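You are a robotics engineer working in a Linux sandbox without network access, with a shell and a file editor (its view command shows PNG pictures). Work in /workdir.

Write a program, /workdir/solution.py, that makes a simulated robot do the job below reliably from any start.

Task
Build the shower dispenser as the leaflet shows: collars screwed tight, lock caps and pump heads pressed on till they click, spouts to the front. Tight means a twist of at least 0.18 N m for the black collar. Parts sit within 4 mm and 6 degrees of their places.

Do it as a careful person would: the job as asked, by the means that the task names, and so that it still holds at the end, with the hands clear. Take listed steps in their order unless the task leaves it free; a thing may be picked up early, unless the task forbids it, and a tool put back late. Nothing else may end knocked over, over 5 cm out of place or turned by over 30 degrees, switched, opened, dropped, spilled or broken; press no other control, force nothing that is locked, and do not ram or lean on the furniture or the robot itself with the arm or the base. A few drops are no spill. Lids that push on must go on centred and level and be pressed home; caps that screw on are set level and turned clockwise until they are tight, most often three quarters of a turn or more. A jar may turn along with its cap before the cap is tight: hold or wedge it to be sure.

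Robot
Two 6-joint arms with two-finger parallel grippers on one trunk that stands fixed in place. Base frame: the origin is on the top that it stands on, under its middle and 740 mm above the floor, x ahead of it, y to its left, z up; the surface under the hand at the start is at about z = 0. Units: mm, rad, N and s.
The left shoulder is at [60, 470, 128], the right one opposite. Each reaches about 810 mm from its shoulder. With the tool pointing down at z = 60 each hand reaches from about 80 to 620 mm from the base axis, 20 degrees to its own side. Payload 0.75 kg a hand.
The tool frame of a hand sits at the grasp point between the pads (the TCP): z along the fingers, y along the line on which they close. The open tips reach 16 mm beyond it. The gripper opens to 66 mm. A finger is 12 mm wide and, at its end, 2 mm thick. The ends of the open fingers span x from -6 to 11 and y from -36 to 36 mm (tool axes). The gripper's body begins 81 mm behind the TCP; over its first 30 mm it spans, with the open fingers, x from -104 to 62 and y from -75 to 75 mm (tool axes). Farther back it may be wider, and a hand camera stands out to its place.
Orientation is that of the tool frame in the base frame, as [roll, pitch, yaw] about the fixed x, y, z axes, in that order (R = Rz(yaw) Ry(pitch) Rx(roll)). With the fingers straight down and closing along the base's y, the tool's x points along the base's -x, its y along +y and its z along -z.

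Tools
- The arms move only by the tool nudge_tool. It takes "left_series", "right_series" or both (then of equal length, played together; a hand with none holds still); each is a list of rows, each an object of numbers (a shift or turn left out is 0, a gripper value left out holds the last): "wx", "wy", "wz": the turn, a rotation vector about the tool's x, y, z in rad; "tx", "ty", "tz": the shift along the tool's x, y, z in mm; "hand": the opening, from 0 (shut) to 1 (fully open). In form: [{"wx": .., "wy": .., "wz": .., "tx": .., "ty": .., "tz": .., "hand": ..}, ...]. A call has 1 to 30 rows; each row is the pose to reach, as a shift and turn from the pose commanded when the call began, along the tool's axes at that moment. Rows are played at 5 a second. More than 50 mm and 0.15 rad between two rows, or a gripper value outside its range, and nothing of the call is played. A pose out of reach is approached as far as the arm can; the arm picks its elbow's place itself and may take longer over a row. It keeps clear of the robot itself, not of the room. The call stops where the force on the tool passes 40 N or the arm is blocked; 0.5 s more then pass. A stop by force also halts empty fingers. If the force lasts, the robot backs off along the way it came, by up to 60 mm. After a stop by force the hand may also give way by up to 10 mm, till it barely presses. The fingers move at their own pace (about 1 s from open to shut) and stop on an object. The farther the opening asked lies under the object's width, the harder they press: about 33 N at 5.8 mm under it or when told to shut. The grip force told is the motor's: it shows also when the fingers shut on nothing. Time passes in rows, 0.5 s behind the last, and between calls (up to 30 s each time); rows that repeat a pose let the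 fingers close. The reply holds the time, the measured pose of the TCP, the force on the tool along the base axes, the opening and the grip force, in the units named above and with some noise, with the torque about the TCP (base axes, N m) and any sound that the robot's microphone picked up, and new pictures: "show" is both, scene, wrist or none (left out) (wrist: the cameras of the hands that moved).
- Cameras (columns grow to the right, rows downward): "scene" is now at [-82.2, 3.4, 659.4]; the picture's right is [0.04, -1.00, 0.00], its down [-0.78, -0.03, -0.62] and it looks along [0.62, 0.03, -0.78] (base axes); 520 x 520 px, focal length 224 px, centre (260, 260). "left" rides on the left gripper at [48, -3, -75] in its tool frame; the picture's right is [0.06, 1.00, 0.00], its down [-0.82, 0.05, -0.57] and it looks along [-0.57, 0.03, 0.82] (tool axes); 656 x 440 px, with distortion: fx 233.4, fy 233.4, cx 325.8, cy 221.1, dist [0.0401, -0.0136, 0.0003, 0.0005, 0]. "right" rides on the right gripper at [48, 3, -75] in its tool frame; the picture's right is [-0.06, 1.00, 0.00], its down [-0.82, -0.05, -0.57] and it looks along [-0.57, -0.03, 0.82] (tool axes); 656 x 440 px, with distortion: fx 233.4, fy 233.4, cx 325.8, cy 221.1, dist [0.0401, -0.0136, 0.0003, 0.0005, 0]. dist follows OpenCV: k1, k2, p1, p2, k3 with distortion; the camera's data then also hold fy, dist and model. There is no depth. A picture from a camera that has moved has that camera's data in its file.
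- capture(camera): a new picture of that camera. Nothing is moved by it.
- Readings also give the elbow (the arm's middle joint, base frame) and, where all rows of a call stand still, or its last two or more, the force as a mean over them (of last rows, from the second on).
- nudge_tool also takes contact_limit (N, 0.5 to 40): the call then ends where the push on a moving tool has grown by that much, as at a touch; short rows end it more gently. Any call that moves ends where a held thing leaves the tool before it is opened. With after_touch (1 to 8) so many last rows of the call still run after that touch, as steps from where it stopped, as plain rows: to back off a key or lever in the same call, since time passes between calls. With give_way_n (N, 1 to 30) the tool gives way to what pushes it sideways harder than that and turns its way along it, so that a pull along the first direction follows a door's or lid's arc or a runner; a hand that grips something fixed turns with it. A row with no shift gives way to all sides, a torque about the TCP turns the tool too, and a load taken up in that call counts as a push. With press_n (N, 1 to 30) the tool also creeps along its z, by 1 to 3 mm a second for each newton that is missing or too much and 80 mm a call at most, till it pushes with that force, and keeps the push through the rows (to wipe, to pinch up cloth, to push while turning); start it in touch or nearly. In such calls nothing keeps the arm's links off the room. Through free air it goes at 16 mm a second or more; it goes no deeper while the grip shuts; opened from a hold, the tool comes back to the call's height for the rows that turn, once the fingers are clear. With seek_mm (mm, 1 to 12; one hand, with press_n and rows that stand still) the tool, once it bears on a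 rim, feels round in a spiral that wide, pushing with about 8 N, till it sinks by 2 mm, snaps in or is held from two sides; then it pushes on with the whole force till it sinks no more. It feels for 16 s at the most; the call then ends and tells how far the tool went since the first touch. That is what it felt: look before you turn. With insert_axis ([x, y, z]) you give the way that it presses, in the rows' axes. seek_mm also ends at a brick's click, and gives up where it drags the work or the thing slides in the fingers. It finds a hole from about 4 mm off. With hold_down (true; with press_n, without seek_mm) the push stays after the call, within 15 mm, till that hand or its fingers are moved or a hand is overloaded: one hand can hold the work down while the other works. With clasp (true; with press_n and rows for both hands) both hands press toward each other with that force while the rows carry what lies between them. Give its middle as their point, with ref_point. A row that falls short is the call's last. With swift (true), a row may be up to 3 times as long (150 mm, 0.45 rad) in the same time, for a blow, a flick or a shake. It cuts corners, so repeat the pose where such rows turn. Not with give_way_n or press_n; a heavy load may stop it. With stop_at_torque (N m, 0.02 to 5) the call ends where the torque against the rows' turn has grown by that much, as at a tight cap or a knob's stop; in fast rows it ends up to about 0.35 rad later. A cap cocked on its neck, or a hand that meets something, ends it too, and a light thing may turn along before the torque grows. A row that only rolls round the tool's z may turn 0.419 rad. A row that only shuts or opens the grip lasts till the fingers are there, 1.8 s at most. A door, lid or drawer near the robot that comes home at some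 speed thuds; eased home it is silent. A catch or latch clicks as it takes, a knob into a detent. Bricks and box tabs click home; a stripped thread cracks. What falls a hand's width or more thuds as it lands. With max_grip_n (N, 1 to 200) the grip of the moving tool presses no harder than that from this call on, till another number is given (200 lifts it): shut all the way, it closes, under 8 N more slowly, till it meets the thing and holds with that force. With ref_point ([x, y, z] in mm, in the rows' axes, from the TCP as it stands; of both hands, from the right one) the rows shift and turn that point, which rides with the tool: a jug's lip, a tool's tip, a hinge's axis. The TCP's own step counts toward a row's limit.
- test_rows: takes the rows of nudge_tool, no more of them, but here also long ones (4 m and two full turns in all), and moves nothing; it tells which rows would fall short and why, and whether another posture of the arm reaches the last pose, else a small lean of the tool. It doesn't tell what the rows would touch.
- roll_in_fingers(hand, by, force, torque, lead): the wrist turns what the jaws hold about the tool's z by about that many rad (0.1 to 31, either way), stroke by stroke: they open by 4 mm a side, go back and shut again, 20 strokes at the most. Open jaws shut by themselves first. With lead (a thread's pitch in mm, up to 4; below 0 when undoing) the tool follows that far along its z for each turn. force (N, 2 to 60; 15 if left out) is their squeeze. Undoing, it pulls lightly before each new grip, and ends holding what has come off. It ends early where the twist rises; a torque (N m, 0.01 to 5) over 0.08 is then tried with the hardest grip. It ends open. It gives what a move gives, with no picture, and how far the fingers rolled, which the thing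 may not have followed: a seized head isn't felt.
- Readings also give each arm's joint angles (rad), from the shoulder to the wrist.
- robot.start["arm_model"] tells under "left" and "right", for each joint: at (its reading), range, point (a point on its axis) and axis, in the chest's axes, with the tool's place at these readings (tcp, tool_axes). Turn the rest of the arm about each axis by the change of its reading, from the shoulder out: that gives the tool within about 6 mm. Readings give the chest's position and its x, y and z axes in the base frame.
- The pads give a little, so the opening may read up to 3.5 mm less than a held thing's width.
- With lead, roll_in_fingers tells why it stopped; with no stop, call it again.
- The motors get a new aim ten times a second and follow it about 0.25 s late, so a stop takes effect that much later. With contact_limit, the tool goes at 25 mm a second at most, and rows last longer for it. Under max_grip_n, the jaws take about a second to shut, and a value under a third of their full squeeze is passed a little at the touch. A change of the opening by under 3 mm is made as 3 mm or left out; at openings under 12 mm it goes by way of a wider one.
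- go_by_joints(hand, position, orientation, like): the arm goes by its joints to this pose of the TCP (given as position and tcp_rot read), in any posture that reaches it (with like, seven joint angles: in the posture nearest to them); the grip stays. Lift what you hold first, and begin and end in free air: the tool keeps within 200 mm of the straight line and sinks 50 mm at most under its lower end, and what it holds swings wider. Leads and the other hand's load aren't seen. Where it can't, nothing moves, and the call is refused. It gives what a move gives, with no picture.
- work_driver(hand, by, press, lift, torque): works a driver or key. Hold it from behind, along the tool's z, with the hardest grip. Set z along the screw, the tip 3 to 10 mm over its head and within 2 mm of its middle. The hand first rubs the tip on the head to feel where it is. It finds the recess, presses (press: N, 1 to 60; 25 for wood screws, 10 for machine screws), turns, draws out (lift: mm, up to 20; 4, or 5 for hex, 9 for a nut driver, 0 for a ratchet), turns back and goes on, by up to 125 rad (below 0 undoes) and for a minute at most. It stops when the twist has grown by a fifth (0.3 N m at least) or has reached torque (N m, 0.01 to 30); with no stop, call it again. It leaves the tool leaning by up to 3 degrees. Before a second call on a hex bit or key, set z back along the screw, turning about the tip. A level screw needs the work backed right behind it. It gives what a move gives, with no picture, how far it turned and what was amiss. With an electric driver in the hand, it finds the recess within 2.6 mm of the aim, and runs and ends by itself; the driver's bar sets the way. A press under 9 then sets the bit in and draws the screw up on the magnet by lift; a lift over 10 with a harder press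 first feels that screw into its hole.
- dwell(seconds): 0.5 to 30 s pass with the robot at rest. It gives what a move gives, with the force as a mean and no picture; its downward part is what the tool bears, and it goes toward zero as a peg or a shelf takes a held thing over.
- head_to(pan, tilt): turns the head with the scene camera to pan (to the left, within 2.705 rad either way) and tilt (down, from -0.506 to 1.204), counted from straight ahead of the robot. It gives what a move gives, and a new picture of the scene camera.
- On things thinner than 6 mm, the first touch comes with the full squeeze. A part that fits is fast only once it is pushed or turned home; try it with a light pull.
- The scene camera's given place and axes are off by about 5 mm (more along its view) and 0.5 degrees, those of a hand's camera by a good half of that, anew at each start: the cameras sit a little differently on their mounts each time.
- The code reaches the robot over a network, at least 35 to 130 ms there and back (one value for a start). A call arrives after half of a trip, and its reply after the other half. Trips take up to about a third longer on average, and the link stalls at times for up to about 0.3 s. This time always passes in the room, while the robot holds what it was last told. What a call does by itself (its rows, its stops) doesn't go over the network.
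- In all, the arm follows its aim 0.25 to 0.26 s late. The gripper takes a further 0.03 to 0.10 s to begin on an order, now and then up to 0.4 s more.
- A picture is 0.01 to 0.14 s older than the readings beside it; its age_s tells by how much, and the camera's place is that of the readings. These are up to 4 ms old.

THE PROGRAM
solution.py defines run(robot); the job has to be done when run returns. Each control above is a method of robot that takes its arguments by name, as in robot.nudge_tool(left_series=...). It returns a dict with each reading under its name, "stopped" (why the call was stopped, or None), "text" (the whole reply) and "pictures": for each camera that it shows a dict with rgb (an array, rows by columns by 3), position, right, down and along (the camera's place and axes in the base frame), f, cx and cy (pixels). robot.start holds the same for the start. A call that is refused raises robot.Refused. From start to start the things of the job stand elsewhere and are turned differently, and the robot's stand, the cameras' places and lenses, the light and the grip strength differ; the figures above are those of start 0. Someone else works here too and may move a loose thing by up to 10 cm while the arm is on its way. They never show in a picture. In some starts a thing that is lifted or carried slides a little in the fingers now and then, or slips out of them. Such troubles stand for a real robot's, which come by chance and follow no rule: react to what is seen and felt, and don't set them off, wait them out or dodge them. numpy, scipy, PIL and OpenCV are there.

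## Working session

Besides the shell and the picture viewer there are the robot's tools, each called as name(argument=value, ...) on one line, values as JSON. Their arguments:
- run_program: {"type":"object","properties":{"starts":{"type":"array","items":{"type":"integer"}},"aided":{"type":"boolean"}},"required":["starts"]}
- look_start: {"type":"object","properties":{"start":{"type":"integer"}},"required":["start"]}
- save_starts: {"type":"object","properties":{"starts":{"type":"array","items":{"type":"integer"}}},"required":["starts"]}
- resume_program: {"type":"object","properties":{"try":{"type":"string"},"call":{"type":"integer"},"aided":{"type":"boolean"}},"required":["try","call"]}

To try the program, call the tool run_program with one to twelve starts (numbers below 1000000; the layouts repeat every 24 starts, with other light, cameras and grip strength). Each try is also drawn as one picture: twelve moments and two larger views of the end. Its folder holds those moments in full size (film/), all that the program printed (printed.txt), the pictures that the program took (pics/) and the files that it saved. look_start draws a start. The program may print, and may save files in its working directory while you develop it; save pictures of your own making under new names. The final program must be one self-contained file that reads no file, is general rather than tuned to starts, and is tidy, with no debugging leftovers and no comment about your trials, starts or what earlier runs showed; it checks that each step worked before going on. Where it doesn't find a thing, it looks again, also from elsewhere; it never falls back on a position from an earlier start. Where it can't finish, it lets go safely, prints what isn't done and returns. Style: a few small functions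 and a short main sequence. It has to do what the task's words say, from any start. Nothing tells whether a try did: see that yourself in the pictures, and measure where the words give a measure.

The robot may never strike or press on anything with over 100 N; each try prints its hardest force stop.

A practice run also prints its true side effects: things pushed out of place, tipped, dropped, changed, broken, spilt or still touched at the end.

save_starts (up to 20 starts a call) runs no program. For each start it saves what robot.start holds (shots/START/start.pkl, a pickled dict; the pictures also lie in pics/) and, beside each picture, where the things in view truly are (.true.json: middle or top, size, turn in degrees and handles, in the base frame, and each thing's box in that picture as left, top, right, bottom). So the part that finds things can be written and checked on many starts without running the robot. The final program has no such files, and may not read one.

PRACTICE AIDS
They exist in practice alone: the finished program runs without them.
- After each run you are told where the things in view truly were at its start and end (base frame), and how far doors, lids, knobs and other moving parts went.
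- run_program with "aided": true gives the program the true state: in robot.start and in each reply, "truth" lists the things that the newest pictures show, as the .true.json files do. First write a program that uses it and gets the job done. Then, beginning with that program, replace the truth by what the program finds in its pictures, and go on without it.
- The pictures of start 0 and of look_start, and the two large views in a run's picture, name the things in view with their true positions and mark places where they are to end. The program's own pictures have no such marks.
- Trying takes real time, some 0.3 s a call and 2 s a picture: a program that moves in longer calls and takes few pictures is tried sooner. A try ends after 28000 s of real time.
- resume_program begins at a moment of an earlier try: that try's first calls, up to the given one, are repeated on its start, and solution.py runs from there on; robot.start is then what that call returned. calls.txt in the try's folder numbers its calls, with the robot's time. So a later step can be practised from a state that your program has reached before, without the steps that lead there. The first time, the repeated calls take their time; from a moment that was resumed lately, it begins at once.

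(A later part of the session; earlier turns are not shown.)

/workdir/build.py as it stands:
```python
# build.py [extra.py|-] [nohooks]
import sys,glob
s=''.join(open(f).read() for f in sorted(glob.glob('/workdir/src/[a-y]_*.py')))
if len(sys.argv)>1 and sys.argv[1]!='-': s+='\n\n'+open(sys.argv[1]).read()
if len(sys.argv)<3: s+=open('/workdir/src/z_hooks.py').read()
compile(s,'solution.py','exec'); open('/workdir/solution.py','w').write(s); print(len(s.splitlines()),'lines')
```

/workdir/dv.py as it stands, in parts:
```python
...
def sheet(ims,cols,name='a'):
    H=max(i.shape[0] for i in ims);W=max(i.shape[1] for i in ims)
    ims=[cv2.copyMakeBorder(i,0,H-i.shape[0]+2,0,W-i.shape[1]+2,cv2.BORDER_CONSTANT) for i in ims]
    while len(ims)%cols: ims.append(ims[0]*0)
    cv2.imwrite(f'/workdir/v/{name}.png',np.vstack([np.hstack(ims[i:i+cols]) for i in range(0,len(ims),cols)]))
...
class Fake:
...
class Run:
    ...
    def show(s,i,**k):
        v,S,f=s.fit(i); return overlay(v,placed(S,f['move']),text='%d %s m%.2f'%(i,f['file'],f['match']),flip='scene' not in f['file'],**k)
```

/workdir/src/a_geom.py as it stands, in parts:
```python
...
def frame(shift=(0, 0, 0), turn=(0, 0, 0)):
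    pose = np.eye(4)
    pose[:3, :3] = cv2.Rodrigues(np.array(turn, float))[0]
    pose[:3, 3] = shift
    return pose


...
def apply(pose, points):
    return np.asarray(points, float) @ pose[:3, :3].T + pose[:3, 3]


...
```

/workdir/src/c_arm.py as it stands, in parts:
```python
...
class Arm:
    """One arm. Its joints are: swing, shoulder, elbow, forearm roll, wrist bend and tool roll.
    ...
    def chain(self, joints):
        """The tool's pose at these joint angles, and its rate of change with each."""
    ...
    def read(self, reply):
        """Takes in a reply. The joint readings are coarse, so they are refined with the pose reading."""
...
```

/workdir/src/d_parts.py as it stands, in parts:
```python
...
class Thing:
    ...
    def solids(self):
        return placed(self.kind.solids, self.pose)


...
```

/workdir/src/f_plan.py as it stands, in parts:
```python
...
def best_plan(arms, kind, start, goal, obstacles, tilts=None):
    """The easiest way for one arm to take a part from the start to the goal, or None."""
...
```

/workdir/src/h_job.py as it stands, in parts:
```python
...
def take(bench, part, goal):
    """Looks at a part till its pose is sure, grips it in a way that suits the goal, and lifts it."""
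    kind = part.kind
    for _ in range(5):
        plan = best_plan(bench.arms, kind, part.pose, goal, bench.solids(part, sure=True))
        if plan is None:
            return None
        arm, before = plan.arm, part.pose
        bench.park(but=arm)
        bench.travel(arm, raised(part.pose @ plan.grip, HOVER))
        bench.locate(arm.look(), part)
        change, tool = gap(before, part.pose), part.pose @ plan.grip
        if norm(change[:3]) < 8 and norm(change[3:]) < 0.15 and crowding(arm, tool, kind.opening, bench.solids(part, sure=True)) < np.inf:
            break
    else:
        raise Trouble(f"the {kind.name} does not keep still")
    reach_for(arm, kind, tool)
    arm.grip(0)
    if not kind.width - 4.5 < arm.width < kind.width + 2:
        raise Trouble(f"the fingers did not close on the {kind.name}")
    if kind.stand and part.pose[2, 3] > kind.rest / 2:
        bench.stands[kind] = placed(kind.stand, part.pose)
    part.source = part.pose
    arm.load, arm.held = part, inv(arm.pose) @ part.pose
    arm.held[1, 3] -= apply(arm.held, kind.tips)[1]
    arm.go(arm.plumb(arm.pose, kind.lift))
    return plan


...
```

```bash
cd /workdir && python3 - <<'E'
def sub(f,a,b,n=1):
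    s=open(f).read(); assert a in s,(f,a); open(f,'w').write(s.replace(a,b,n))
sub('src/h_job.py','''        plan = best_plan(bench.arms, kind, part.pose, goal, bench.solids(part, sure=True))
''','''        plan = (best_plan(bench.arms, kind, part.pose, goal, bench.solids(part))
                or best_plan(bench.arms, kind, part.pose, goal, bench.solids(part, sure=True)))
''')
E
python3 build.py
```

```text
1205 lines
```

run_program(starts=[1,6,3], aided=true)

```text
start 1: the program ran to its end; ended at 480 s after 237 calls; force stops 0; side effects: none; picture: runs/011_start1/film.png
truly, at the start (base frame, mm): green dispenser bottle middle [566.0, 410.0, 53.0], turned 161.0 degrees; green name plate middle [319.0, 288.0, 22.0], turned -90.0 degrees; dip tube pump middle [434.0, -194.0, 71.0], turned -90.0 degrees; orange dispenser bottle middle [472.0, 196.0, 53.0], turned -82.0 degrees; orange name plate middle [319.0, 412.0, 22.0], turned -90.0 degrees; dip tube pump middle [434.0, -250.0, 71.0], turned -90.0 degrees; purple dispenser bottle middle [399.0, 421.0, 53.0], turned 151.0 degrees; purple name plate middle [319.0, 350.0, 22.0], turned -90.0 degrees; dip tube pump middle [434.0, -306.0, 71.0], turned -90.0 degrees; lock bar middle [239.0, 340.0, 16.0], turned -90.0 degrees; black collar middle [202.0, -137.0, 9.0], turned -31.0 degrees; pump head middle [132.0, -52.0, 11.0], turned -79.0 degrees; black collar middle [374.0, -234.0, 9.0], turned 18.0 degrees; pump head middle [218.0, -217.0, 11.0], turned -115.0 degrees; black collar middle [340.0, -336.0, 9.0], turned -160.0 degrees; pump head middle [160.0, -285.0, 11.0], turned 71.0 degrees
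truly, at the end (base frame, mm): green dispenser bottle middle [334.0, 129.0, 59.0], turned 90.0 degrees; green name plate middle [300.0, 131.0, 24.0], turned -90.0 degrees; dip tube pump middle [434.0, -194.0, 71.0], turned -90.0 degrees; orange dispenser bottle middle [334.0, 49.0, 59.0], turned -90.0 degrees; orange name plate middle [300.0, 50.0, 24.0], turned -90.0 degrees; dip tube pump middle [434.0, -250.0, 71.0], turned -90.0 degrees; purple dispenser bottle middle [334.0, -30.0, 59.0], turned 91.0 degrees; purple name plate middle [300.0, -30.0, 24.0], turned -90.0 degrees; dip tube pump middle [434.0, -306.0, 71.0], turned -90.0 degrees; lock bar middle [226.0, 132.0, 4.0], turned -97.0 degrees; black collar middle [202.0, -137.0, 9.0], turned -31.0 degrees; pump head middle [132.0, -52.0, 11.0], turned -79.0 degrees; black collar middle [374.0, -234.0, 9.0], turned 18.0 degrees; pump head middle [218.0, -217.0, 11.0], turned -115.0 degrees; black collar middle [340.0, -336.0, 9.0], turned -160.0 degrees; pump head middle [160.0, -285.0, 11.0], turned 71.0 degrees
GIVEUP no hand can get at the lock bar
^^^^^^^^^^^^^^^^^^^^^^^^^^^^^^^^^^
  File "solution.py", line 1196, in install
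    try: return _inst(bench, kind, host, offset)
                ~~~~~^^^^^^^^^^^^^^^^^^^^^^^^^^^
  File "solution.py", line 1099, in install
    raise Trouble(trouble)
<run_path>.Trouble: no hand can get at the lock bar

start 6: the program ran to its end; ended at 1111 s after 546 calls; force stops 0; side effects: none; picture: runs/011_start6/film.png
truly, at the start (base frame, mm): green dispenser bottle middle [454.0, 4.0, 53.0], turned 171.0 degrees; green name plate middle [319.0, 238.0, 22.0], turned -90.0 degrees; dip tube pump middle [434.0, -244.0, 71.0], turned -90.0 degrees; orange dispenser bottle middle [453.0, 116.0, 53.0], turned 57.0 degrees; orange name plate middle [319.0, 362.0, 22.0], turned -90.0 degrees; dip tube pump middle [434.0, -300.0, 71.0], turned -90.0 degrees; purple dispenser bottle middle [428.0, 344.0, 53.0], turned 121.0 degrees; purple name plate middle [319.0, 300.0, 22.0], turned -90.0 degrees; dip tube pump middle [434.0, -356.0, 71.0], turned -90.0 degrees; lock bar middle [239.0, 290.0, 16.0], turned -90.0 degrees; black collar middle [356.0, -200.0, 9.0], turned -96.0 degrees; pump head middle [197.0, -264.0, 11.0], turned -88.0 degrees; black collar middle [331.0, -294.0, 9.0], turned 0.0 degrees; pump head middle [131.0, -197.0, 11.0], turned -134.0 degrees; black collar middle [315.0, -373.0, 9.0], turned -75.0 degrees; pump head middle [177.0, -369.0, 11.0], turned -58.0 degrees
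truly, at the end (base frame, mm): green dispenser bottle middle [333.0, 81.0, 59.0], turned 180.0 degrees; green name plate middle [299.0, 80.0, 24.0], turned -90.0 degrees; dip tube pump middle [333.0, 80.0, 83.0], turned -44.0 degrees; orange dispenser bottle middle [335.0, 1.0, 59.0], turned 0.0 degrees; orange name plate middle [300.0, 0.0, 24.0], turned -89.0 degrees; dip tube pump middle [335.0, 1.0, 83.0], turned -60.0 degrees; purple dispenser bottle middle [334.0, -80.0, 59.0], turned 91.0 degrees; purple name plate middle [299.0, -81.0, 24.0], turned -90.0 degrees; dip tube pump middle [333.0, -81.0, 83.0], turned -47.0 degrees; lock bar middle [335.0, 1.0, 91.0], turned -90.0 degrees; black collar middle [333.0, 81.0, 113.0], turned 109.0 degrees; pump head middle [197.0, -264.0, 11.0], turned -88.0 degrees; black collar middle [335.0, 1.0, 115.0], turned 27.0 degrees; pump head middle [131.0, -197.0, 11.0], turned -134.0 degrees; black collar middle [315.0, -373.0, 9.0], turned -75.0 degrees; pump head middle [177.0, -369.0, 11.0], turned -58.0 degrees
GIVEUP the lock cap is not where it was seen
GIVEUP the lock cap is not where it was seen
py", line 1115, in build
    screw(bench, install(bench, COLLAR, pump, upright(0, 0, -13.5)))
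    ~~~~~^^^^^^^^^^^^^^^^^^^^^^^^^^^^^^^^^^^^^^^^^^^^^^^^^^^^^^^^^^^
  File "solution.py", line 1040, in screw
    arm = plan.arm
          ^^^^^^^^
AttributeError: 'NoneType' object has no attribute 'arm'

start 3: the program ran to its end; ended at 481 s after 227 calls; force stops 0; side effects: none; picture: runs/011_start3/film.png
truly, at the start (base frame, mm): green dispenser bottle middle [417.0, 379.0, 53.0], turned 19.0 degrees; green name plate middle [319.0, 288.0, 22.0], turned -90.0 degrees; dip tube pump middle [434.0, -194.0, 71.0], turned -90.0 degrees; orange dispenser bottle middle [443.0, 115.0, 53.0], turned -132.0 degrees; orange name plate middle [319.0, 412.0, 22.0], turned -90.0 degrees; dip tube pump middle [434.0, -250.0, 71.0], turned -90.0 degrees; purple dispenser bottle middle [397.0, 485.0, 53.0], turned 142.0 degrees; purple name plate middle [319.0, 350.0, 22.0], turned -90.0 degrees; dip tube pump middle [434.0, -306.0, 71.0], turned -90.0 degrees; lock bar middle [239.0, 340.0, 16.0], turned -90.0 degrees; black collar middle [486.0, -153.0, 9.0], turned 4.0 degrees; pump head middle [151.0, -83.0, 11.0], turned -85.0 degrees; black collar middle [324.0, -189.0, 9.0], turned -96.0 degrees; pump head middle [213.0, -199.0, 11.0], turned -127.0 degrees; black collar middle [340.0, -308.0, 9.0], turned -119.0 degrees; pump head middle [148.0, -314.0, 11.0], turned -78.0 degrees
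truly, at the end (base frame, mm): green dispenser bottle middle [334.0, 131.0, 59.0], turned 0.0 degrees; green name plate middle [299.0, 131.0, 24.0], turned -90.0 degrees; dip tube pump middle [434.0, -194.0, 71.0], turned -90.0 degrees; orange dispenser bottle middle [335.0, 50.0, 59.0], turned 180.0 degrees; orange name plate middle [300.0, 50.0, 24.0], turned -90.0 degrees; dip tube pump middle [434.0, -250.0, 71.0], turned -90.0 degrees; purple dispenser bottle middle [334.0, -30.0, 59.0], turned 92.0 degrees; purple name plate middle [299.0, -30.0, 24.0], turned -90.0 degrees; dip tube pump middle [434.0, -306.0, 71.0], turned -90.0 degrees; lock bar middle [329.0, 73.0, 116.0], turned -91.0 degrees; black collar middle [486.0, -153.0, 9.0], turned 4.0 degrees; pump head middle [151.0, -83.0, 11.0], turned -85.0 degrees; black collar middle [324.0, -189.0, 9.0], turned -96.0 degrees; pump head middle [213.0, -199.0, 11.0], turned -127.0 degrees; black collar middle [340.0, -308.0, 9.0], turned -119.0 degrees; pump head middle [148.0, -314.0, 11.0], turned -78.0 degrees
GIVEUP no hand can get at the lock bar
^^^^^^^^^^^^^^^^^^^^^^^^^^^^^^^^^^
  File "solution.py", line 1196, in install
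    try: return _inst(bench, kind, host, offset)
                ~~~~~^^^^^^^^^^^^^^^^^^^^^^^^^^^
  File "solution.py", line 1099, in install
    raise Trouble(trouble)
<run_path>.Trouble: no hand can get at the lock bar
```

```bash
cd /workdir && for s in 1 3; do echo == $s; grep -A14 "LOCATE lock bar" runs/011_start$s/dev.txt | cut -c1-190 | grep -v "TAKE lock bar None" | head -16; done; echo; grep -v "   fit" runs/011_start6/dev.txt | grep -A400 "LOCATE lock bar" | cut -c1-250 | grep -v MOVE_PART\ $ | head -120
```

```text
== 1
[223 448] LOCATE lock bar (232.2 334.5 12.4 | -0.1 -0.1 0.2) [(118, 0.94), (119, 0.35), (120, 0.94), (121, 0.38)]
[225 455] LOCATE lock bar (232.5 334.1 13.4 | -0.1 -0.2 0.1) [(122, 0.99), (123, 0.88), (124, 0.18), (125, 0.98)]
[231 468] TAKE lock bar left tilt 0 cost 3.2 w 41.6
[232 474] STOP nudge_tool stopped in row 22 (left hand): the held thing left the tool; the commanded pose is now the measured one
[232 474] KEY stopped in row 22 (left hand) the held thing left the tool; the commanded pose is now the measured one
[232 474] MOVE_PART TROUBLE the lock bar slipped out of the fingers
[237 480] RECOVER 
== 3
[210 444] LOCATE lock bar (244.5 340.1 12.4 | 0.1 -0.1 -0.0) [(111, 0.76), (112, 0.97), (113, 0.04), (114, 0.5)]
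[212 450] LOCATE lock bar (244.6 340.7 14.5 | 0.4 -0.0 -0.1) [(115, 0.09), (116, 0.98), (117, 0.98), (118, 0.97)]
[221 468] TAKE lock bar left tilt 0 cost 3.2 w 41.6
[222 474] STOP nudge_tool stopped in row 26 (left hand): the held thing left the tool; the commanded pose is now the measured one
[222 474] KEY stopped in row 26 (left hand) the held thing left the tool; the commanded pose is now the measured one
[222 474] MOVE_PART TROUBLE the lock bar slipped out of the fingers
[227 481] RECOVER 

[282 546] LOCATE lock bar (238.8 289.2 14.7 | 0.3 -0.0 0.5) [(127, 0.92), (128, 0.12), (129, 0.15), (130, 0.91)]
[292 564] TAKE lock bar left tilt 12 cost 3.6 w 41.6
[298 576] LINE_UP miss (0.6 0.1 -1.7 | 0.4 -0.3 0.2)
[303 582] LOWER 0.3 floor -2 off (0.2 0.2 0.3 | -0.2 -0.2 -0.1) F [3.1, -5.7, 15.3]
[308 589] INSPECT lock bar (-0.0 0.6 88.0 | 0.5 -0.1 0.0)
[310 595] LOCATE lock cap (220.0 -109.0 -0.2 | -0.0 0.0 0.0) [(135, 0.98), (136, 0.89), (137, 0.98), (138, 0.69), (139, 0.98), (140, 0.0), (141, 0.7), (142, 0.42), (143, 0.43), (144, 0.67)]
[312 601] LOCATE TROUBLE the lock cap is not where it was seen
[312 601] TAKE TROUBLE the lock cap is not where it was seen
[312 601] MOVE_PART TROUBLE the lock cap is not where it was seen
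[312 601] RECOVER 
[314 605] LOCATE TROUBLE the lock cap is not where it was seen
[314 605] TAKE TROUBLE the lock cap is not where it was seen
[314 605] MOVE_PART TROUBLE the lock cap is not where it was seen
[314 605] RECOVER 
[317 617] SURVEY base 335 -2; pump rack 438 -301; leaflet 517 28; pump 434 -245; pump 438 -301; pump 442 -357; lock cap 184 -10; collar 315 -377; collar 328 -295; collar 352 -201; pump head 138 -209; pump head 209 -270; pump head 189 -371;
[317 617] GIVEUP the lock cap is not where it was seen
[320 635] LOCATE TROUBLE the lock cap is not where it was seen
[320 635] TAKE TROUBLE the lock cap is not where it was seen
[320 635] MOVE_PART TROUBLE the lock cap is not where it was seen
[320 635] RECOVER 
[323 647] SURVEY base 335 -2; pump rack 438 -301; leaflet 517 28; pump 434 -245; pump 438 -301; pump 442 -357; collar 309 -371; collar 353 -200; collar 328 -295; pump head 209 -268; pump head 190 -371; pump head 280 -145;
[324 654] SURVEY base 335 -2; pump rack 438 -301; leaflet 517 28; pump 434 -245; pump 438 -301; pump 442 -357; collar 353 -203; collar 328 -295; collar 316 -378; pump head 136 -207; pump head 208 -269; pump head 188 -372;
[324 654] GIVEUP the lock cap is not where it was seen
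[326 668] LOCATE pump (436.4 -244.5 101.3 | -0.0 0.0 0.0) [(155, 0.25), (156, 0.78), (157, 0.25), (158, 0.76), (159, 0.79), (160, 0.2), (161, 0.2), (162, 0.73), (163, 0.9), (164, 0.0), (165, 0.0), (166, 0.9), (167, 0.0), (168, 0.0), (169, 0.17), (170
[333 683] TAKE pump right tilt 35 cost 6.3 w 12.2
[339 695] LINE_UP miss (-0.5 -0.1 2.0 | 0.1 -0.0 0.0)
[352 711] LOWER 29.4 floor 30 off (0.8 -0.1 29.4 | 0.0 -0.2 -0.1) F [0.9, 2.4, -2.0]
[357 717] LINE_UP miss (0.3 0.1 -1.1 | -0.1 0.3 0.2)
[363 724] LOWER 1.1 floor -2 off (0.3 0.7 1.1 | 0.6 0.0 -0.3) F [0.5, 2.3, 10.4]
[368 732] INSPECT pump (-0.5 80.2 113.6 | 0.0 -0.1 45.7)
[370 739] LOCATE pump (437.2 -301.1 100.9 | 0.0 0.1 0.0) [(179, 0.18), (180, 0.29), (181, 0.22), (182, 0.83), (183, 0.12), (184, 0.3), (185, 0.08), (186, 0.85), (187, 0.87), (188, 0.21), (189, 0.24), (190, 0.86), (191, 0.0), (192, 1.0), (193, 0.11), 
[379 757] TAKE pump right tilt 12 cost 4.3 w 12.2
[385 768] LINE_UP miss (-0.3 0.0 5.9 | 0.6 -0.1 -0.0)
[400 787] LOWER 29.7 floor 30 off (0.1 0.1 29.7 | -0.0 0.0 0.0) F [2.4, 5.9, 0.4]
[405 793] LINE_UP miss (0.5 0.8 2.1 | 0.4 -0.2 -0.0)
[411 800] LOWER 1.9 floor -2 off (0.2 0.5 1.9 | 0.3 -0.2 0.1) F [4.6, 8.4, 6.1]
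[416 807] INSPECT pump (-0.5 0.6 113.1 | -0.6 -0.3 28.8)
[418 814] LOCATE pump (437.6 -357.2 100.9 | -0.0 0.1 4.3) [(202, 0.16), (203, 0.26), (204, 0.0), (205, 0.73), (206, 0.79), (207, 0.0), (208, 0.44), (209, 0.0), (210, 0.99), (211, 0.99), (212, 0.09), (213, 0.99)]
[426 830] TAKE pump right tilt 0 cost 3.2 w 12.2
[437 848] LINE_UP miss (0.2 0.3 -0.6 | -0.1 -0.1 0.1)
[450 863] LOWER 28.0 floor 30 off (-0.6 -0.3 28.0 | -0.1 0.1 0.0) F [1.7, 1.5, 3.7]
[453 866] LINE_UP miss (0.1 -0.0 -1.0 | -0.1 0.1 -0.0)
[458 873] LOWER -0.7 floor -2 off (-0.5 0.1 -0.7 | 0.0 -0.0 -0.1) F [2.4, 3.8, 13.2]
[463 881] INSPECT pump (-1.3 -80.6 111.7 | -0.4 -0.2 46.6)
[465 888] LOCATE collar (357.6 -200.9 0.6 | -0.0 0.1 0.0) [(222, 0.71), (223, 0.26), (224, 0.21), (225, 0.7), (226, 0.0), (227, 0.99), (228, 0.28), (229, 0.38), (230, 0.97)]
[472 900] TAKE collar right tilt 24 cost 4.1 w 32.2
[484 919] LINE_UP miss (-0.3 -0.4 -1.0 | -0.1 0.1 -0.1)
[495 932] LOWER 5.5 floor -2 off (0.1 0.2 5.5 | 0.5 -0.3 0.1) F [2.5, 5.4, 8.8]
[500 940] INSPECT collar (-1.0 79.7 106.8 | 0.1 0.1 30.7)
[505 958] INSPECT collar (-1.3 80.1 107.6 | 0.1 0.0 30.7)
[509 1032] ROLL ['fingers rolled: 3.264', 'strokes: 5']
[509 1032] KEY fingers rolled 3.264
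[509 1032] KEY strokes 5
[513 1037] INSPECT collar (-0.7 80.2 107.5 | 0.0 0.1 30.7)
[519 1061] LOCATE collar (333.6 -296.0 1.3 | 0.0 0.0 0.0) [(241, 0.71), (242, 0.7), (243, 0.72), (244, 0.72), (245, 0.0), (246, 0.73), (247, 0.0), (248, 0.0), (249, 0.29), (250, 0.26), (251, 0.3), (252, 0.87)]
[524 1073] TAKE collar right tilt 12 cost 1.5 w 31.1
[530 1085] LINE_UP miss (-0.4 0.4 1.2 | 0.0 -0.3 -0.1)
[539 1096] LOWER 13.8 floor -2 off (0.5 1.7 13.8 | 0.6 -0.2 0.0) F [0.5, 1.1, 10.2]
[540 1102] WIGGLE 1.8
[541 1104] LOWER 7.3 floor -2 off (0.7 0.8 7.3 | 0.4 -0.2 -0.0) F [2.3, 4.4, 16.8]
[546 1111] INSPECT collar (-0.6 -0.1 108.2 | -0.5 -0.1 28.8)
[546 1111] Traceback (most recent call last):
  File "solution.py", line 1203, in run
    try: _run(Proxy(robot))
         ~~~~^^^^^^^^^^^^^^
  File "solution.py", line 1122, in run
    build(bench)
    ~~~~~^^^^^^^
  File "solution.py", line 1115, in build
    screw(bench, install(bench, COLLAR, pump, upright(0, 0, -13.5)))
    ~~~~~^^^^^^^^^^^^^^^^^^^^^^^^^^^^^^^^^^^^^^^^^^^^^^^^^^^^^^^^^^^
  File "solution.py", line 1040, in screw
    arm = plan.arm
          ^^^^^^^^
AttributeError: 'NoneType' object has no attribute 'arm'
```

```bash
cd /workdir && export OMP_NUM_THREADS=1 OPENBLAS_NUM_THREADS=1 && cat > t30.py <<'E'
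from dv import *
for nm,n in (('011_start1',232),('011_start3',222)):
    R=Run(nm); c=R.D['calls']
    for k in (n-3,n-2,n-1):
        name,kw,rep=c[k]; print(k+1,name,len(kw.get('left_series',[])),rep['time'],rep['left_position'],rep['left_tcp_rot'],rep['left_force'],rep['left_ft_torque'],rep['left_width'],rep['left_grip_force'])
    print(c[n-1][2]['text'][:400])
    A=Arm(Fake(R.D['start']),'left'); m=[m for m in R.D['moves'] if m['n']<n][-1]; T=A.chain(m['aim'])[0]
    print(np.array([(T@frame([r[k] for k in('tx','ty','tz')]))[:3,3] for r in c[n-1][1]['left_series']]).round().T.astype(int))
E
python3 t30.py; ls runs/011_start1/film
```

```text
230 nudge_tool 1 465.9 [238.4, 341.1, 27.3] [3.133, 0.0, 1.58] [-1.1, 2.3, 6.2] [-0.12, -0.07, 0.03] 41.6 24.2
231 nudge_tool 7 467.9 [237.5, 341.2, 54.9] [3.133, -0.002, 1.581] [0.8, -0.5, -8.8] [-0.16, -0.25, -0.04] 41.6 24.5
232 nudge_tool 29 473.8 [323.3, 85.7, 147.3] [3.136, -0.004, 1.554] [-2.9, 5.3, -2.6] [-0.16, -0.19, -0.01] 0.0 18.8
time: 473.8
left_position: [323.3, 85.7, 147.3]
left_tcp_rot: [3.136, -0.004, 1.554]
left_force: [-2.9, 5.3, -2.6]
left_ft_torque: [-0.16, -0.19, -0.01]
left_width: 0.0
left_grip_force: 18.8
left_joint angles: [0.972, 0.386, 0.0, 1.307, -0.005, 1.449, -0.616]
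left_elbow: [155.1, 331.0, 383.9]
right_position: [331.1, -495.2, 255.6]
right_tcp_rot: [3.052, 0.016, 2.995]
right_force: [0.1, 0.0, -0.1]

[[242 242 242 241 241 241 240 240 240 242 245 250 256 263 271 279 288 297 306 314 321 327 332 335 336 335 335 335 335]
 [338 338 338 338 339 339 339 339 339 335 325 311 292 270 246 220 193 166 139 115  93  74  60  51  47  49  49  49  49]
 [ 66  74  86 101 116 130 142 151 154 149 149 149 150 150 150 151 151 152 152 153 153 154 154 154 154 148 143 138 135]]
220 nudge_tool 1 465.5 [242.8, 341.2, 29.2] [3.107, -0.049, 1.489] [-1.2, 1.3, -0.5] [-0.03, 0.05, 0.02] 41.6 26.1
221 nudge_tool 7 467.5 [244.8, 341.3, 58.9] [3.107, -0.054, 1.499] [2.0, 1.4, -8.2] [-0.19, -0.15, -0.04] 41.6 25.6
222 nudge_tool 29 473.9 [336.2, 47.0, 145.1] [3.086, -0.042, 1.538] [-4.4, 8.1, -3.9] [-0.21, -0.18, -0.03] 0.0 19.4
time: 473.9
left_position: [336.2, 47.0, 145.1]
left_tcp_rot: [3.086, -0.042, 1.538]
left_force: [-4.4, 8.1, -3.9]
left_ft_torque: [-0.21, -0.18, -0.03]
left_width: 0.0
left_grip_force: 19.4
left_joint angles: [1.021, 0.543, 0.0, 1.059, -0.072, 1.545, -0.585]
left_elbow: [168.0, 294.1, 354.0]
right_position: [320.2, -514.7, 255.8]
right_tcp_rot: [-3.049, -0.035, 3.009]
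right_force: [0.0, -0.2, -1.
[[249 249 249 249 249 249 249 248 248 250 254 258 264 270 277 285 293 302 310 317 324 329 334 336 337 336 336 336 336]
 [338 338 339 339 339 340 340 340 340 336 326 311 292 269 245 218 191 163 137 112  90  71  57  47  44  46  46  46  46]
 [ 70  78  90 104 119 133 144 152 155 150 150 150 151 151 151 151 152 152 153 153 153 154 154 154 154 147 142 137 135]]
00_0s.png
01_38s.png
02_58s.png
03_84s.png
04_110s.png
05_141s.png
06_170s.png
07_212s.png
08_275s.png
09_340s.png
10_404s.png
11_480s.png
```

View /workdir/runs/011_start3/film.png

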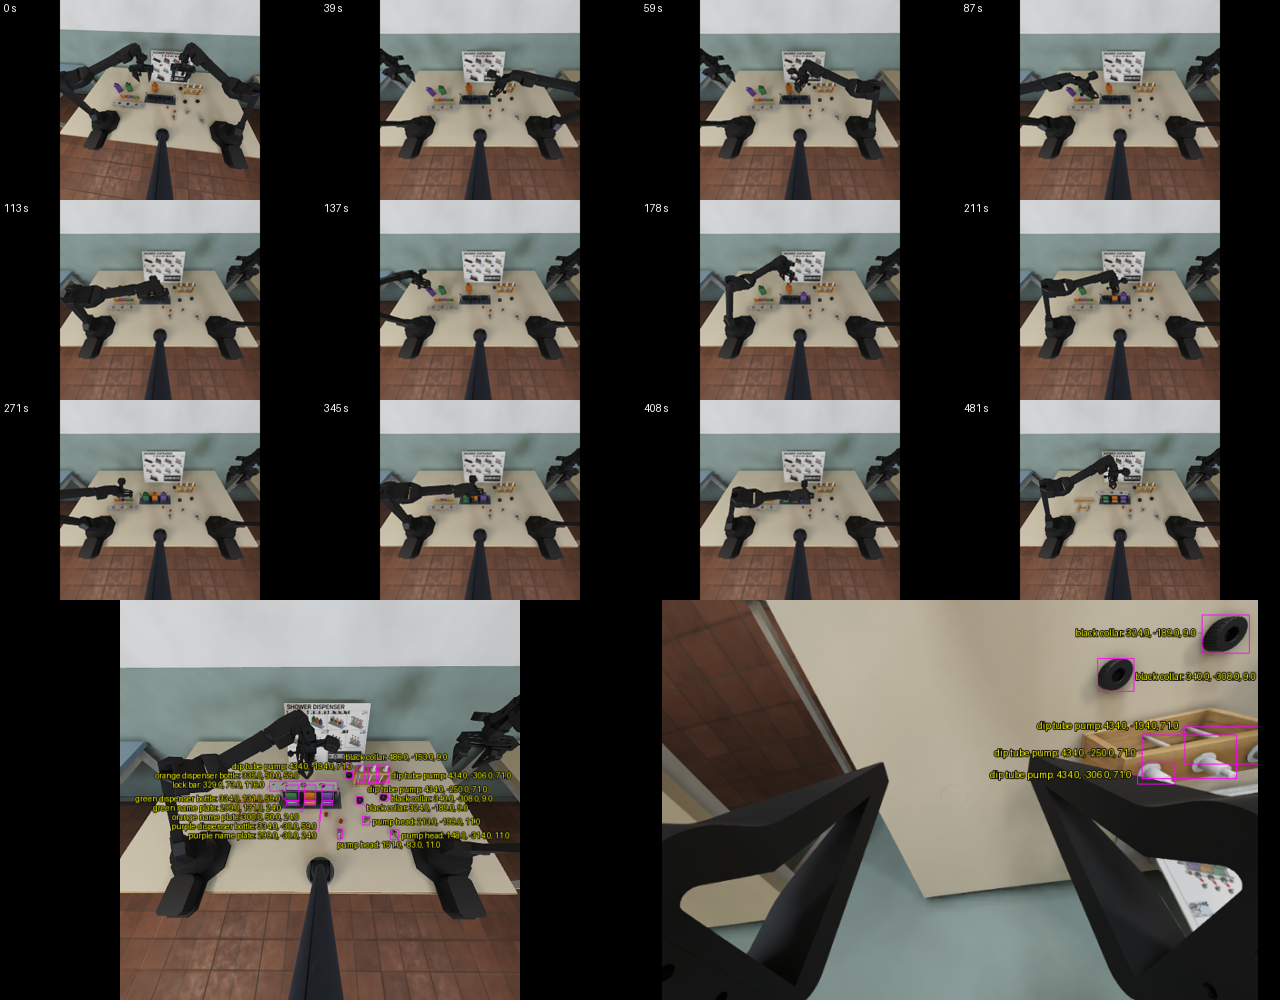

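```bash
cd /workdir && for s in 1 3 6; do echo == $s; grep -E "in_hand|TAKE .*tilt" runs/011_start$s/dev.txt | sed -E 's/ +fit [0-9]+ in_hand<line_up [0-9]+_(left|right)//; s/  +/ /g' | awk '/TAKE/{printf "\n%s",$0;next}{sub(/^\[[0-9]+ [0-9]+\]/,""); printf " |%s",$0}' | cut -c1-330; echo; done
```

```text
== 1

[44 144] TAKE purple bottle left tilt 12 cost 0.6 w 22.1 | [ 0.15 -0.16 0.18 -0.14 0.25 0.49] m 0.86 n 180
[72 193] TAKE orange bottle left tilt 0 cost 0.0 w 23.0 | [-0.27 -0.07 0.9 -0.02 -0.06 0.14] m 0.85 n 178
[98 234] TAKE green bottle left tilt 0 cost 0.1 w 21.4 | [ 0.41 -0.26 0.17 -0.16 0.52 5.97] m 0.89 n 156 | [ 0.11 -0.03 -0.14 -0.09 0.1 0.14] m 0.85 n 156
[131 297] TAKE green name plate left tilt 26 cost 9.9 w 51.0 | [ 0.21 -0.06 0.23 0.04 -0.35 -0.04] m 0.75 n 150 | [-0.07 0.01 0.07 0.03 -0.02 -0. ] m 0.72 n 149
[160 345] TAKE orange name plate left tilt 26 cost 10.9 w 51.0 | [-0.2 -0.12 -2.08 -0.08 -0.35 0.02] m 0.74 n 152 | [ 0.22 0.03 -0.2 -0.02 0.17 0.01] m 0.74 n 151
[192 397] TAKE purple name plate left tilt 26 cost 7.8 w 51.0 | [ 0.19 -0.02 0.49 0.03 -0.25 -0.03] m 0.74 n 148 | [-0.08 0.01 0.04 0.04 -0.06 -0.03] m 0.73 n 149 | [ 0.07 -0.08 -0.05 -0. 0.06 -0.03] m 0.74 n 148
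[231 468] TAKE lock bar left tilt 0 cost 3.2 w 41.6

== 3

[40 142] TAKE purple bottle left tilt 12 cost 0.7 w 22.1 | [-0.36 -0.05 0.58 -0.08 0.03 0.27] m 0.83 n 183
[69 192] TAKE orange bottle left tilt 0 cost 0.1 w 21.3 | [ 0.69 0.24 0.7 -0.08 -0.04 -4.87] m 0.84 n 162 | [-0.03 0.02 0.09 -0.04 0.01 -0.2 ] m 0.81 n 163
[94 235] TAKE green bottle left tilt 0 cost 0.0 w 23.0 | [-0.07 -0.01 1. 0.1 0. -0.12] m 0.83 n 172
[119 284] TAKE green name plate left tilt 26 cost 11.6 w 51.0 | [ 0.51 0. 0.72 0.03 -0.41 -0.02] m 0.81 n 145 | [ 0.02 -0. -0.05 0.02 0.21 -0.02] m 0.94 n 145 | [ 0.08 0.01 -0.03 0.02 0.05 -0.01] m 0.88 n 145
[151 338] TAKE orange name plate left tilt 26 cost 9.7 w 51.0 | [ 1.03 0.02 1.18 -0.04 -0.51 0.05] m 0.90 n 144 | [ 0.03 0.02 -0.03 -0.02 0.13 0.03] m 0.92 n 145 | [ 0.05 -0. 0. -0.02 0.08 0.02] m 0.82 n 146 | [ 0.06 0.01 -0.03 -0.01 0.01 0.02] m 0.79 n 145
[185 398] TAKE purple name plate left tilt 26 cost 8.2 w 51.0 | [ 0.19 -0.04 0.99 0.06 -0.3 -0.06] m 0.90 n 146 | [-0.04 -0.02 0.01 0.05 0.1 -0.05] m 0.95 n 147 | [-0.01 -0.02 0.06 0.03 0.03 -0.03] m 0.86 n 147 | [ 0.14 -0. -0.1 0.02 0.06 -0.02] m 0.86 n 146
[221 468] TAKE lock bar left tilt 0 cost 3.2 w 41.6

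== 6

[41 141] TAKE purple bottle left tilt 24 cost 1.6 w 22.0 | [-0.27 -0.05 1.06 0.02 -0.17 0.72] m 0.87 n 201
[72 204] TAKE orange bottle left tilt 12 cost 0.6 w 22.0 | [-0.64 -0.08 0.84 0.01 -0.27 -0.3 ] m 0.84 n 179
[101 252] TAKE green bottle left tilt 24 cost 1.5 w 22.8 | [-0.33 -0.07 0.78 -0.07 -0.19 0.22] m 0.87 n 207
[130 301] TAKE green name plate left tilt 26 cost 11.2 w 50.8 | [-0.14 -0.01 0.99 0.01 -0.14 -0.01] m 0.92 n 143 | [-0.25 -0.02 0.15 0.02 -0.21 -0.02] m 0.94 n 143 | [ 0.01 0.01 0.05 0.02 -0. -0.01] m 0.85 n 143 | [ 0.06 -0. -0.03 0.02 -0.02 -0.01] m 0.81 n 144
[166 357] TAKE orange name plate left tilt 26 cost 9.9 w 50.8 | [-0.44 -0. 1.26 -0.03 -0.29 0.03] m 0.97 n 143 | [-0.39 0.04 0.35 -0. -0.14 0.01] m 0.83 n 145 | [-0.09 -0. 0.1 -0.01 -0.08 0.01] m 0.78 n 145 | [ 0.15 -0.07 -0.17 -0. 0.2 -0.02] m 0.92 n 144 | [-0.17 0.06 0.1 -0. -0.2 0.02] m 0.95 n 145 | [ 0.04 0.01 0.07 -0. 0.11 
[254 497] TAKE purple name plate left tilt 26 cost 9.5 w 50.8 | [-0.37 0.01 1.27 0.03 0.04 -0.02] m 0.91 n 142 | [-0.49 0.09 0.38 0.05 -0.29 -0.02] m 0.91 n 143
[292 564] TAKE lock bar left tilt 12 cost 3.6 w 41.6 | [ 0.11 -0.03 -0.38 -0. 0.1 -0.03] m 0.97 n 505
[333 683] TAKE pump right tilt 35 cost 6.3 w 12.2 | [ 1.11 0.05 0.02 0.17 0.85 -0. ] m 0.66 n 200 | [ 0.18 -0.02 -0.11 0.02 0.28 -0. ] m 0.55 n 200
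[379 757] TAKE pump right tilt 12 cost 4.3 w 12.2 | [ 0.51 0.03 0.41 -0.01 0.39 -0. ] m 0.66 n 160 | [ 0.11 -0.02 -0.15 0.01 0.23 -0. ] m 0.67 n 155
[426 830] TAKE pump right tilt 0 cost 3.2 w 12.2 | [ 0.55 0.02 -0.37 -0.06 0.17 0. ] m 0.66 n 120 | [ 0.07 -0.02 -0.12 -0.02 -0.02 -0. ] m 0.68 n 114 | [ 0.01 -0.05 -0.13 0.03 0.28 -0. ] m 0.68 n 113
[472 900] TAKE collar right tilt 24 cost 4.1 w 32.2 | [ 1.1 -0.08 -0.29 -0. -0.4 0. ] m 0.67 n 161 | [ 0.06 -0.01 -0.07 -0.01 -0.09 -0. ] m 0.66 n 161
[524 1073] TAKE collar right tilt 12 cost 1.5 w 31.1 | [ 0.72 0.03 -0.87 -0.01 0.3 -0. ] m 0.71 n 163
```

```bash
cd /workdir && export OMP_NUM_THREADS=1 OPENBLAS_NUM_THREADS=1 && cat > t31.py <<'E'
from dv import *
R=Run('011_start6')
F=R.D['fits']
for i,f in enumerate(F):
    if f['file'][:3] in('310','312','314','320'): print(i,f['file'],apply(f['move'],f['solids'][0][0]).mean(0),'%.2f'%f['match'],len(f['solids'][0][0]))
ims=[]
for n in ('310','312','314','320'):
    i=[i for i,f in enumerate(F) if f['file'][:3]==n][0]; ims.append(R.show(i,scale=.9))
sheet(ims,2)
E
python3 t31.py; grep -E "LOWER|WIGGLE|INSPECT|RECOVER" runs/011_start6/dev.txt | sed -n '8,45p' | cut -c1-110
```

```text
135 310_left [192.93  -7.11  12.64] 0.98 116
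136 310_left [ 220.22 -109.03   12.59] 0.89 116
137 310_left [192.93  -7.1   12.66] 0.98 116
138 310_left [ 219.96 -107.79   13.05] 0.69 116
139 310_left [192.93  -7.11  12.64] 0.98 116
140 310_left [ 219.91 -108.26   12.31] 0.00 116
141 310_left [ 139.53 -209.38   12.48] 0.70 145
142 310_left [ 187.52 -270.92   12.75] 0.42 145
143 310_left [ 213.92 -303.61   13.06] 0.43 145
144 310_left [ 139.59 -208.72   12.73] 0.67 145
145 312_left [ 219.09 -107.46   12.47] 0.91 116
146 312_left [ 219.12 -107.48   12.41] 0.91 116
147 314_left [ 219.17 -107.5    12.76] 0.80 116
148 314_left [ 219.21 -107.57   12.62] 0.80 116
149 314_left [ 219.19 -107.5    12.74] 0.80 116
151 320_right [192.81  -7.77  13.24] 0.95 116
152 320_right [192.81  -7.77  13.24] 0.95 116
[152 332] LOWER 0.1 floor -2 off (-0.4 -0.1 0.1 | -0.2 0.2 0.2) F [-1.0, -2.4, 12.7]
[157 338] INSPECT green name plate (-34.5 79.5 6.3 | 0.1 0.1 -0.6)
[176 376] LOWER 21.0 floor 21 off (-0.3 0.3 21.0 | 0.0 0.0 0.0) F [0.7, -3.3, 3.2]
[188 390] LOWER 16.9 floor -2 off (-0.2 -1.7 16.9 | -0.6 -0.4 -0.0) F [-1.0, -3.0, 11.0]
[189 396] WIGGLE 1.8
[190 397] LOWER 16.4 floor -2 off (0.1 -1.9 16.4 | -0.5 -0.4 -0.1) F [-1.2, -1.3, 10.0]
[191 403] WIGGLE 3.2
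[192 404] LOWER 15.9 floor -2 off (0.7 -1.2 15.9 | -0.4 -0.4 -0.1) F [-1.6, -2.8, 11.4]
[206 421] LOWER 20.8 floor 21 off (0.5 -0.5 20.8 | -0.2 -0.1 -0.0) F [0.7, -2.9, 3.9]
[213 430] LOWER 16.7 floor -2 off (-0.1 -2.0 16.7 | -0.6 -0.3 -0.0) F [-3.7, -1.9, 15.8]
[214 436] WIGGLE 1.8
[215 437] LOWER 16.1 floor -2 off (0.5 -1.0 16.1 | -0.4 -0.1 0.1) F [-1.7, 0.2, 9.5]
[216 443] WIGGLE 3.2
[217 445] LOWER 15.9 floor -2 off (0.4 -1.1 15.9 | -0.4 -0.2 -0.0) F [-1.6, -0.3, 8.8]
[231 462] LOWER 18.7 floor 21 off (-0.4 0.5 18.7 | -0.0 0.2 -0.1) F [2.9, -10.3, 0.5]
[240 472] LOWER -0.3 floor -2 off (-0.3 0.3 -0.3 | -0.3 0.3 0.4) F [0.4, -5.3, 13.3]
[245 479] INSPECT orange name plate (-34.8 -0.2 5.6 | -0.0 -0.0 0.4)
[263 516] LOWER 20.0 floor 21 off (0.7 0.8 20.0 | 0.1 -0.1 0.4) F [3.4, -14.1, 2.0]
[274 529] LOWER -0.5 floor -2 off (-0.6 -0.7 -0.5 | -0.2 0.2 0.0) F [-2.5, 10.0, 6.9]
[279 536] INSPECT purple name plate (-34.5 -80.7 5.9 | 0.1 0.2 0.4)
[303 582] LOWER 0.3 floor -2 off (0.2 0.2 0.3 | -0.2 -0.2 -0.1) F [3.1, -5.7, 15.3]
[308 589] INSPECT lock bar (-0.0 0.6 88.0 | 0.5 -0.1 0.0)
[312 601] RECOVER 
[314 605] RECOVER 
[320 635] RECOVER 
[352 711] LOWER 29.4 floor 30 off (0.8 -0.1 29.4 | 0.0 -0.2 -0.1) F [0.9, 2.4, -2.0]
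[363 724] LOWER 1.1 floor -2 off (0.3 0.7 1.1 | 0.6 0.0 -0.3) F [0.5, 2.3, 10.4]
[368 732] INSPECT pump (-0.5 80.2 113.6 | 0.0 -0.1 45.7)
[400 787] LOWER 29.7 floor 30 off (0.1 0.1 29.7 | -0.0 0.0 0.0) F [2.4, 5.9, 0.4]
[411 800] LOWER 1.9 floor -2 off (0.2 0.5 1.9 | 0.3 -0.2 0.1) F [4.6, 8.4, 6.1]
[416 807] INSPECT pump (-0.5 0.6 113.1 | -0.6 -0.3 28.8)
[450 863] LOWER 28.0 floor 30 off (-0.6 -0.3 28.0 | -0.1 0.1 0.0) F [1.7, 1.5, 3.7]
[458 873] LOWER -0.7 floor -2 off (-0.5 0.1 -0.7 | 0.0 -0.0 -0.1) F [2.4, 3.8, 13.2]
[463 881] INSPECT pump (-1.3 -80.6 111.7 | -0.4 -0.2 46.6)
[495 932] LOWER 5.5 floor -2 off (0.1 0.2 5.5 | 0.5 -0.3 0.1) F [2.5, 5.4, 8.8]
[500 940] INSPECT collar (-1.0 79.7 106.8 | 0.1 0.1 30.7)
[505 958] INSPECT collar (-1.3 80.1 107.6 | 0.1 0.0 30.7)
[513 1037] INSPECT collar (-0.7 80.2 107.5 | 0.0 0.1 30.7)
```

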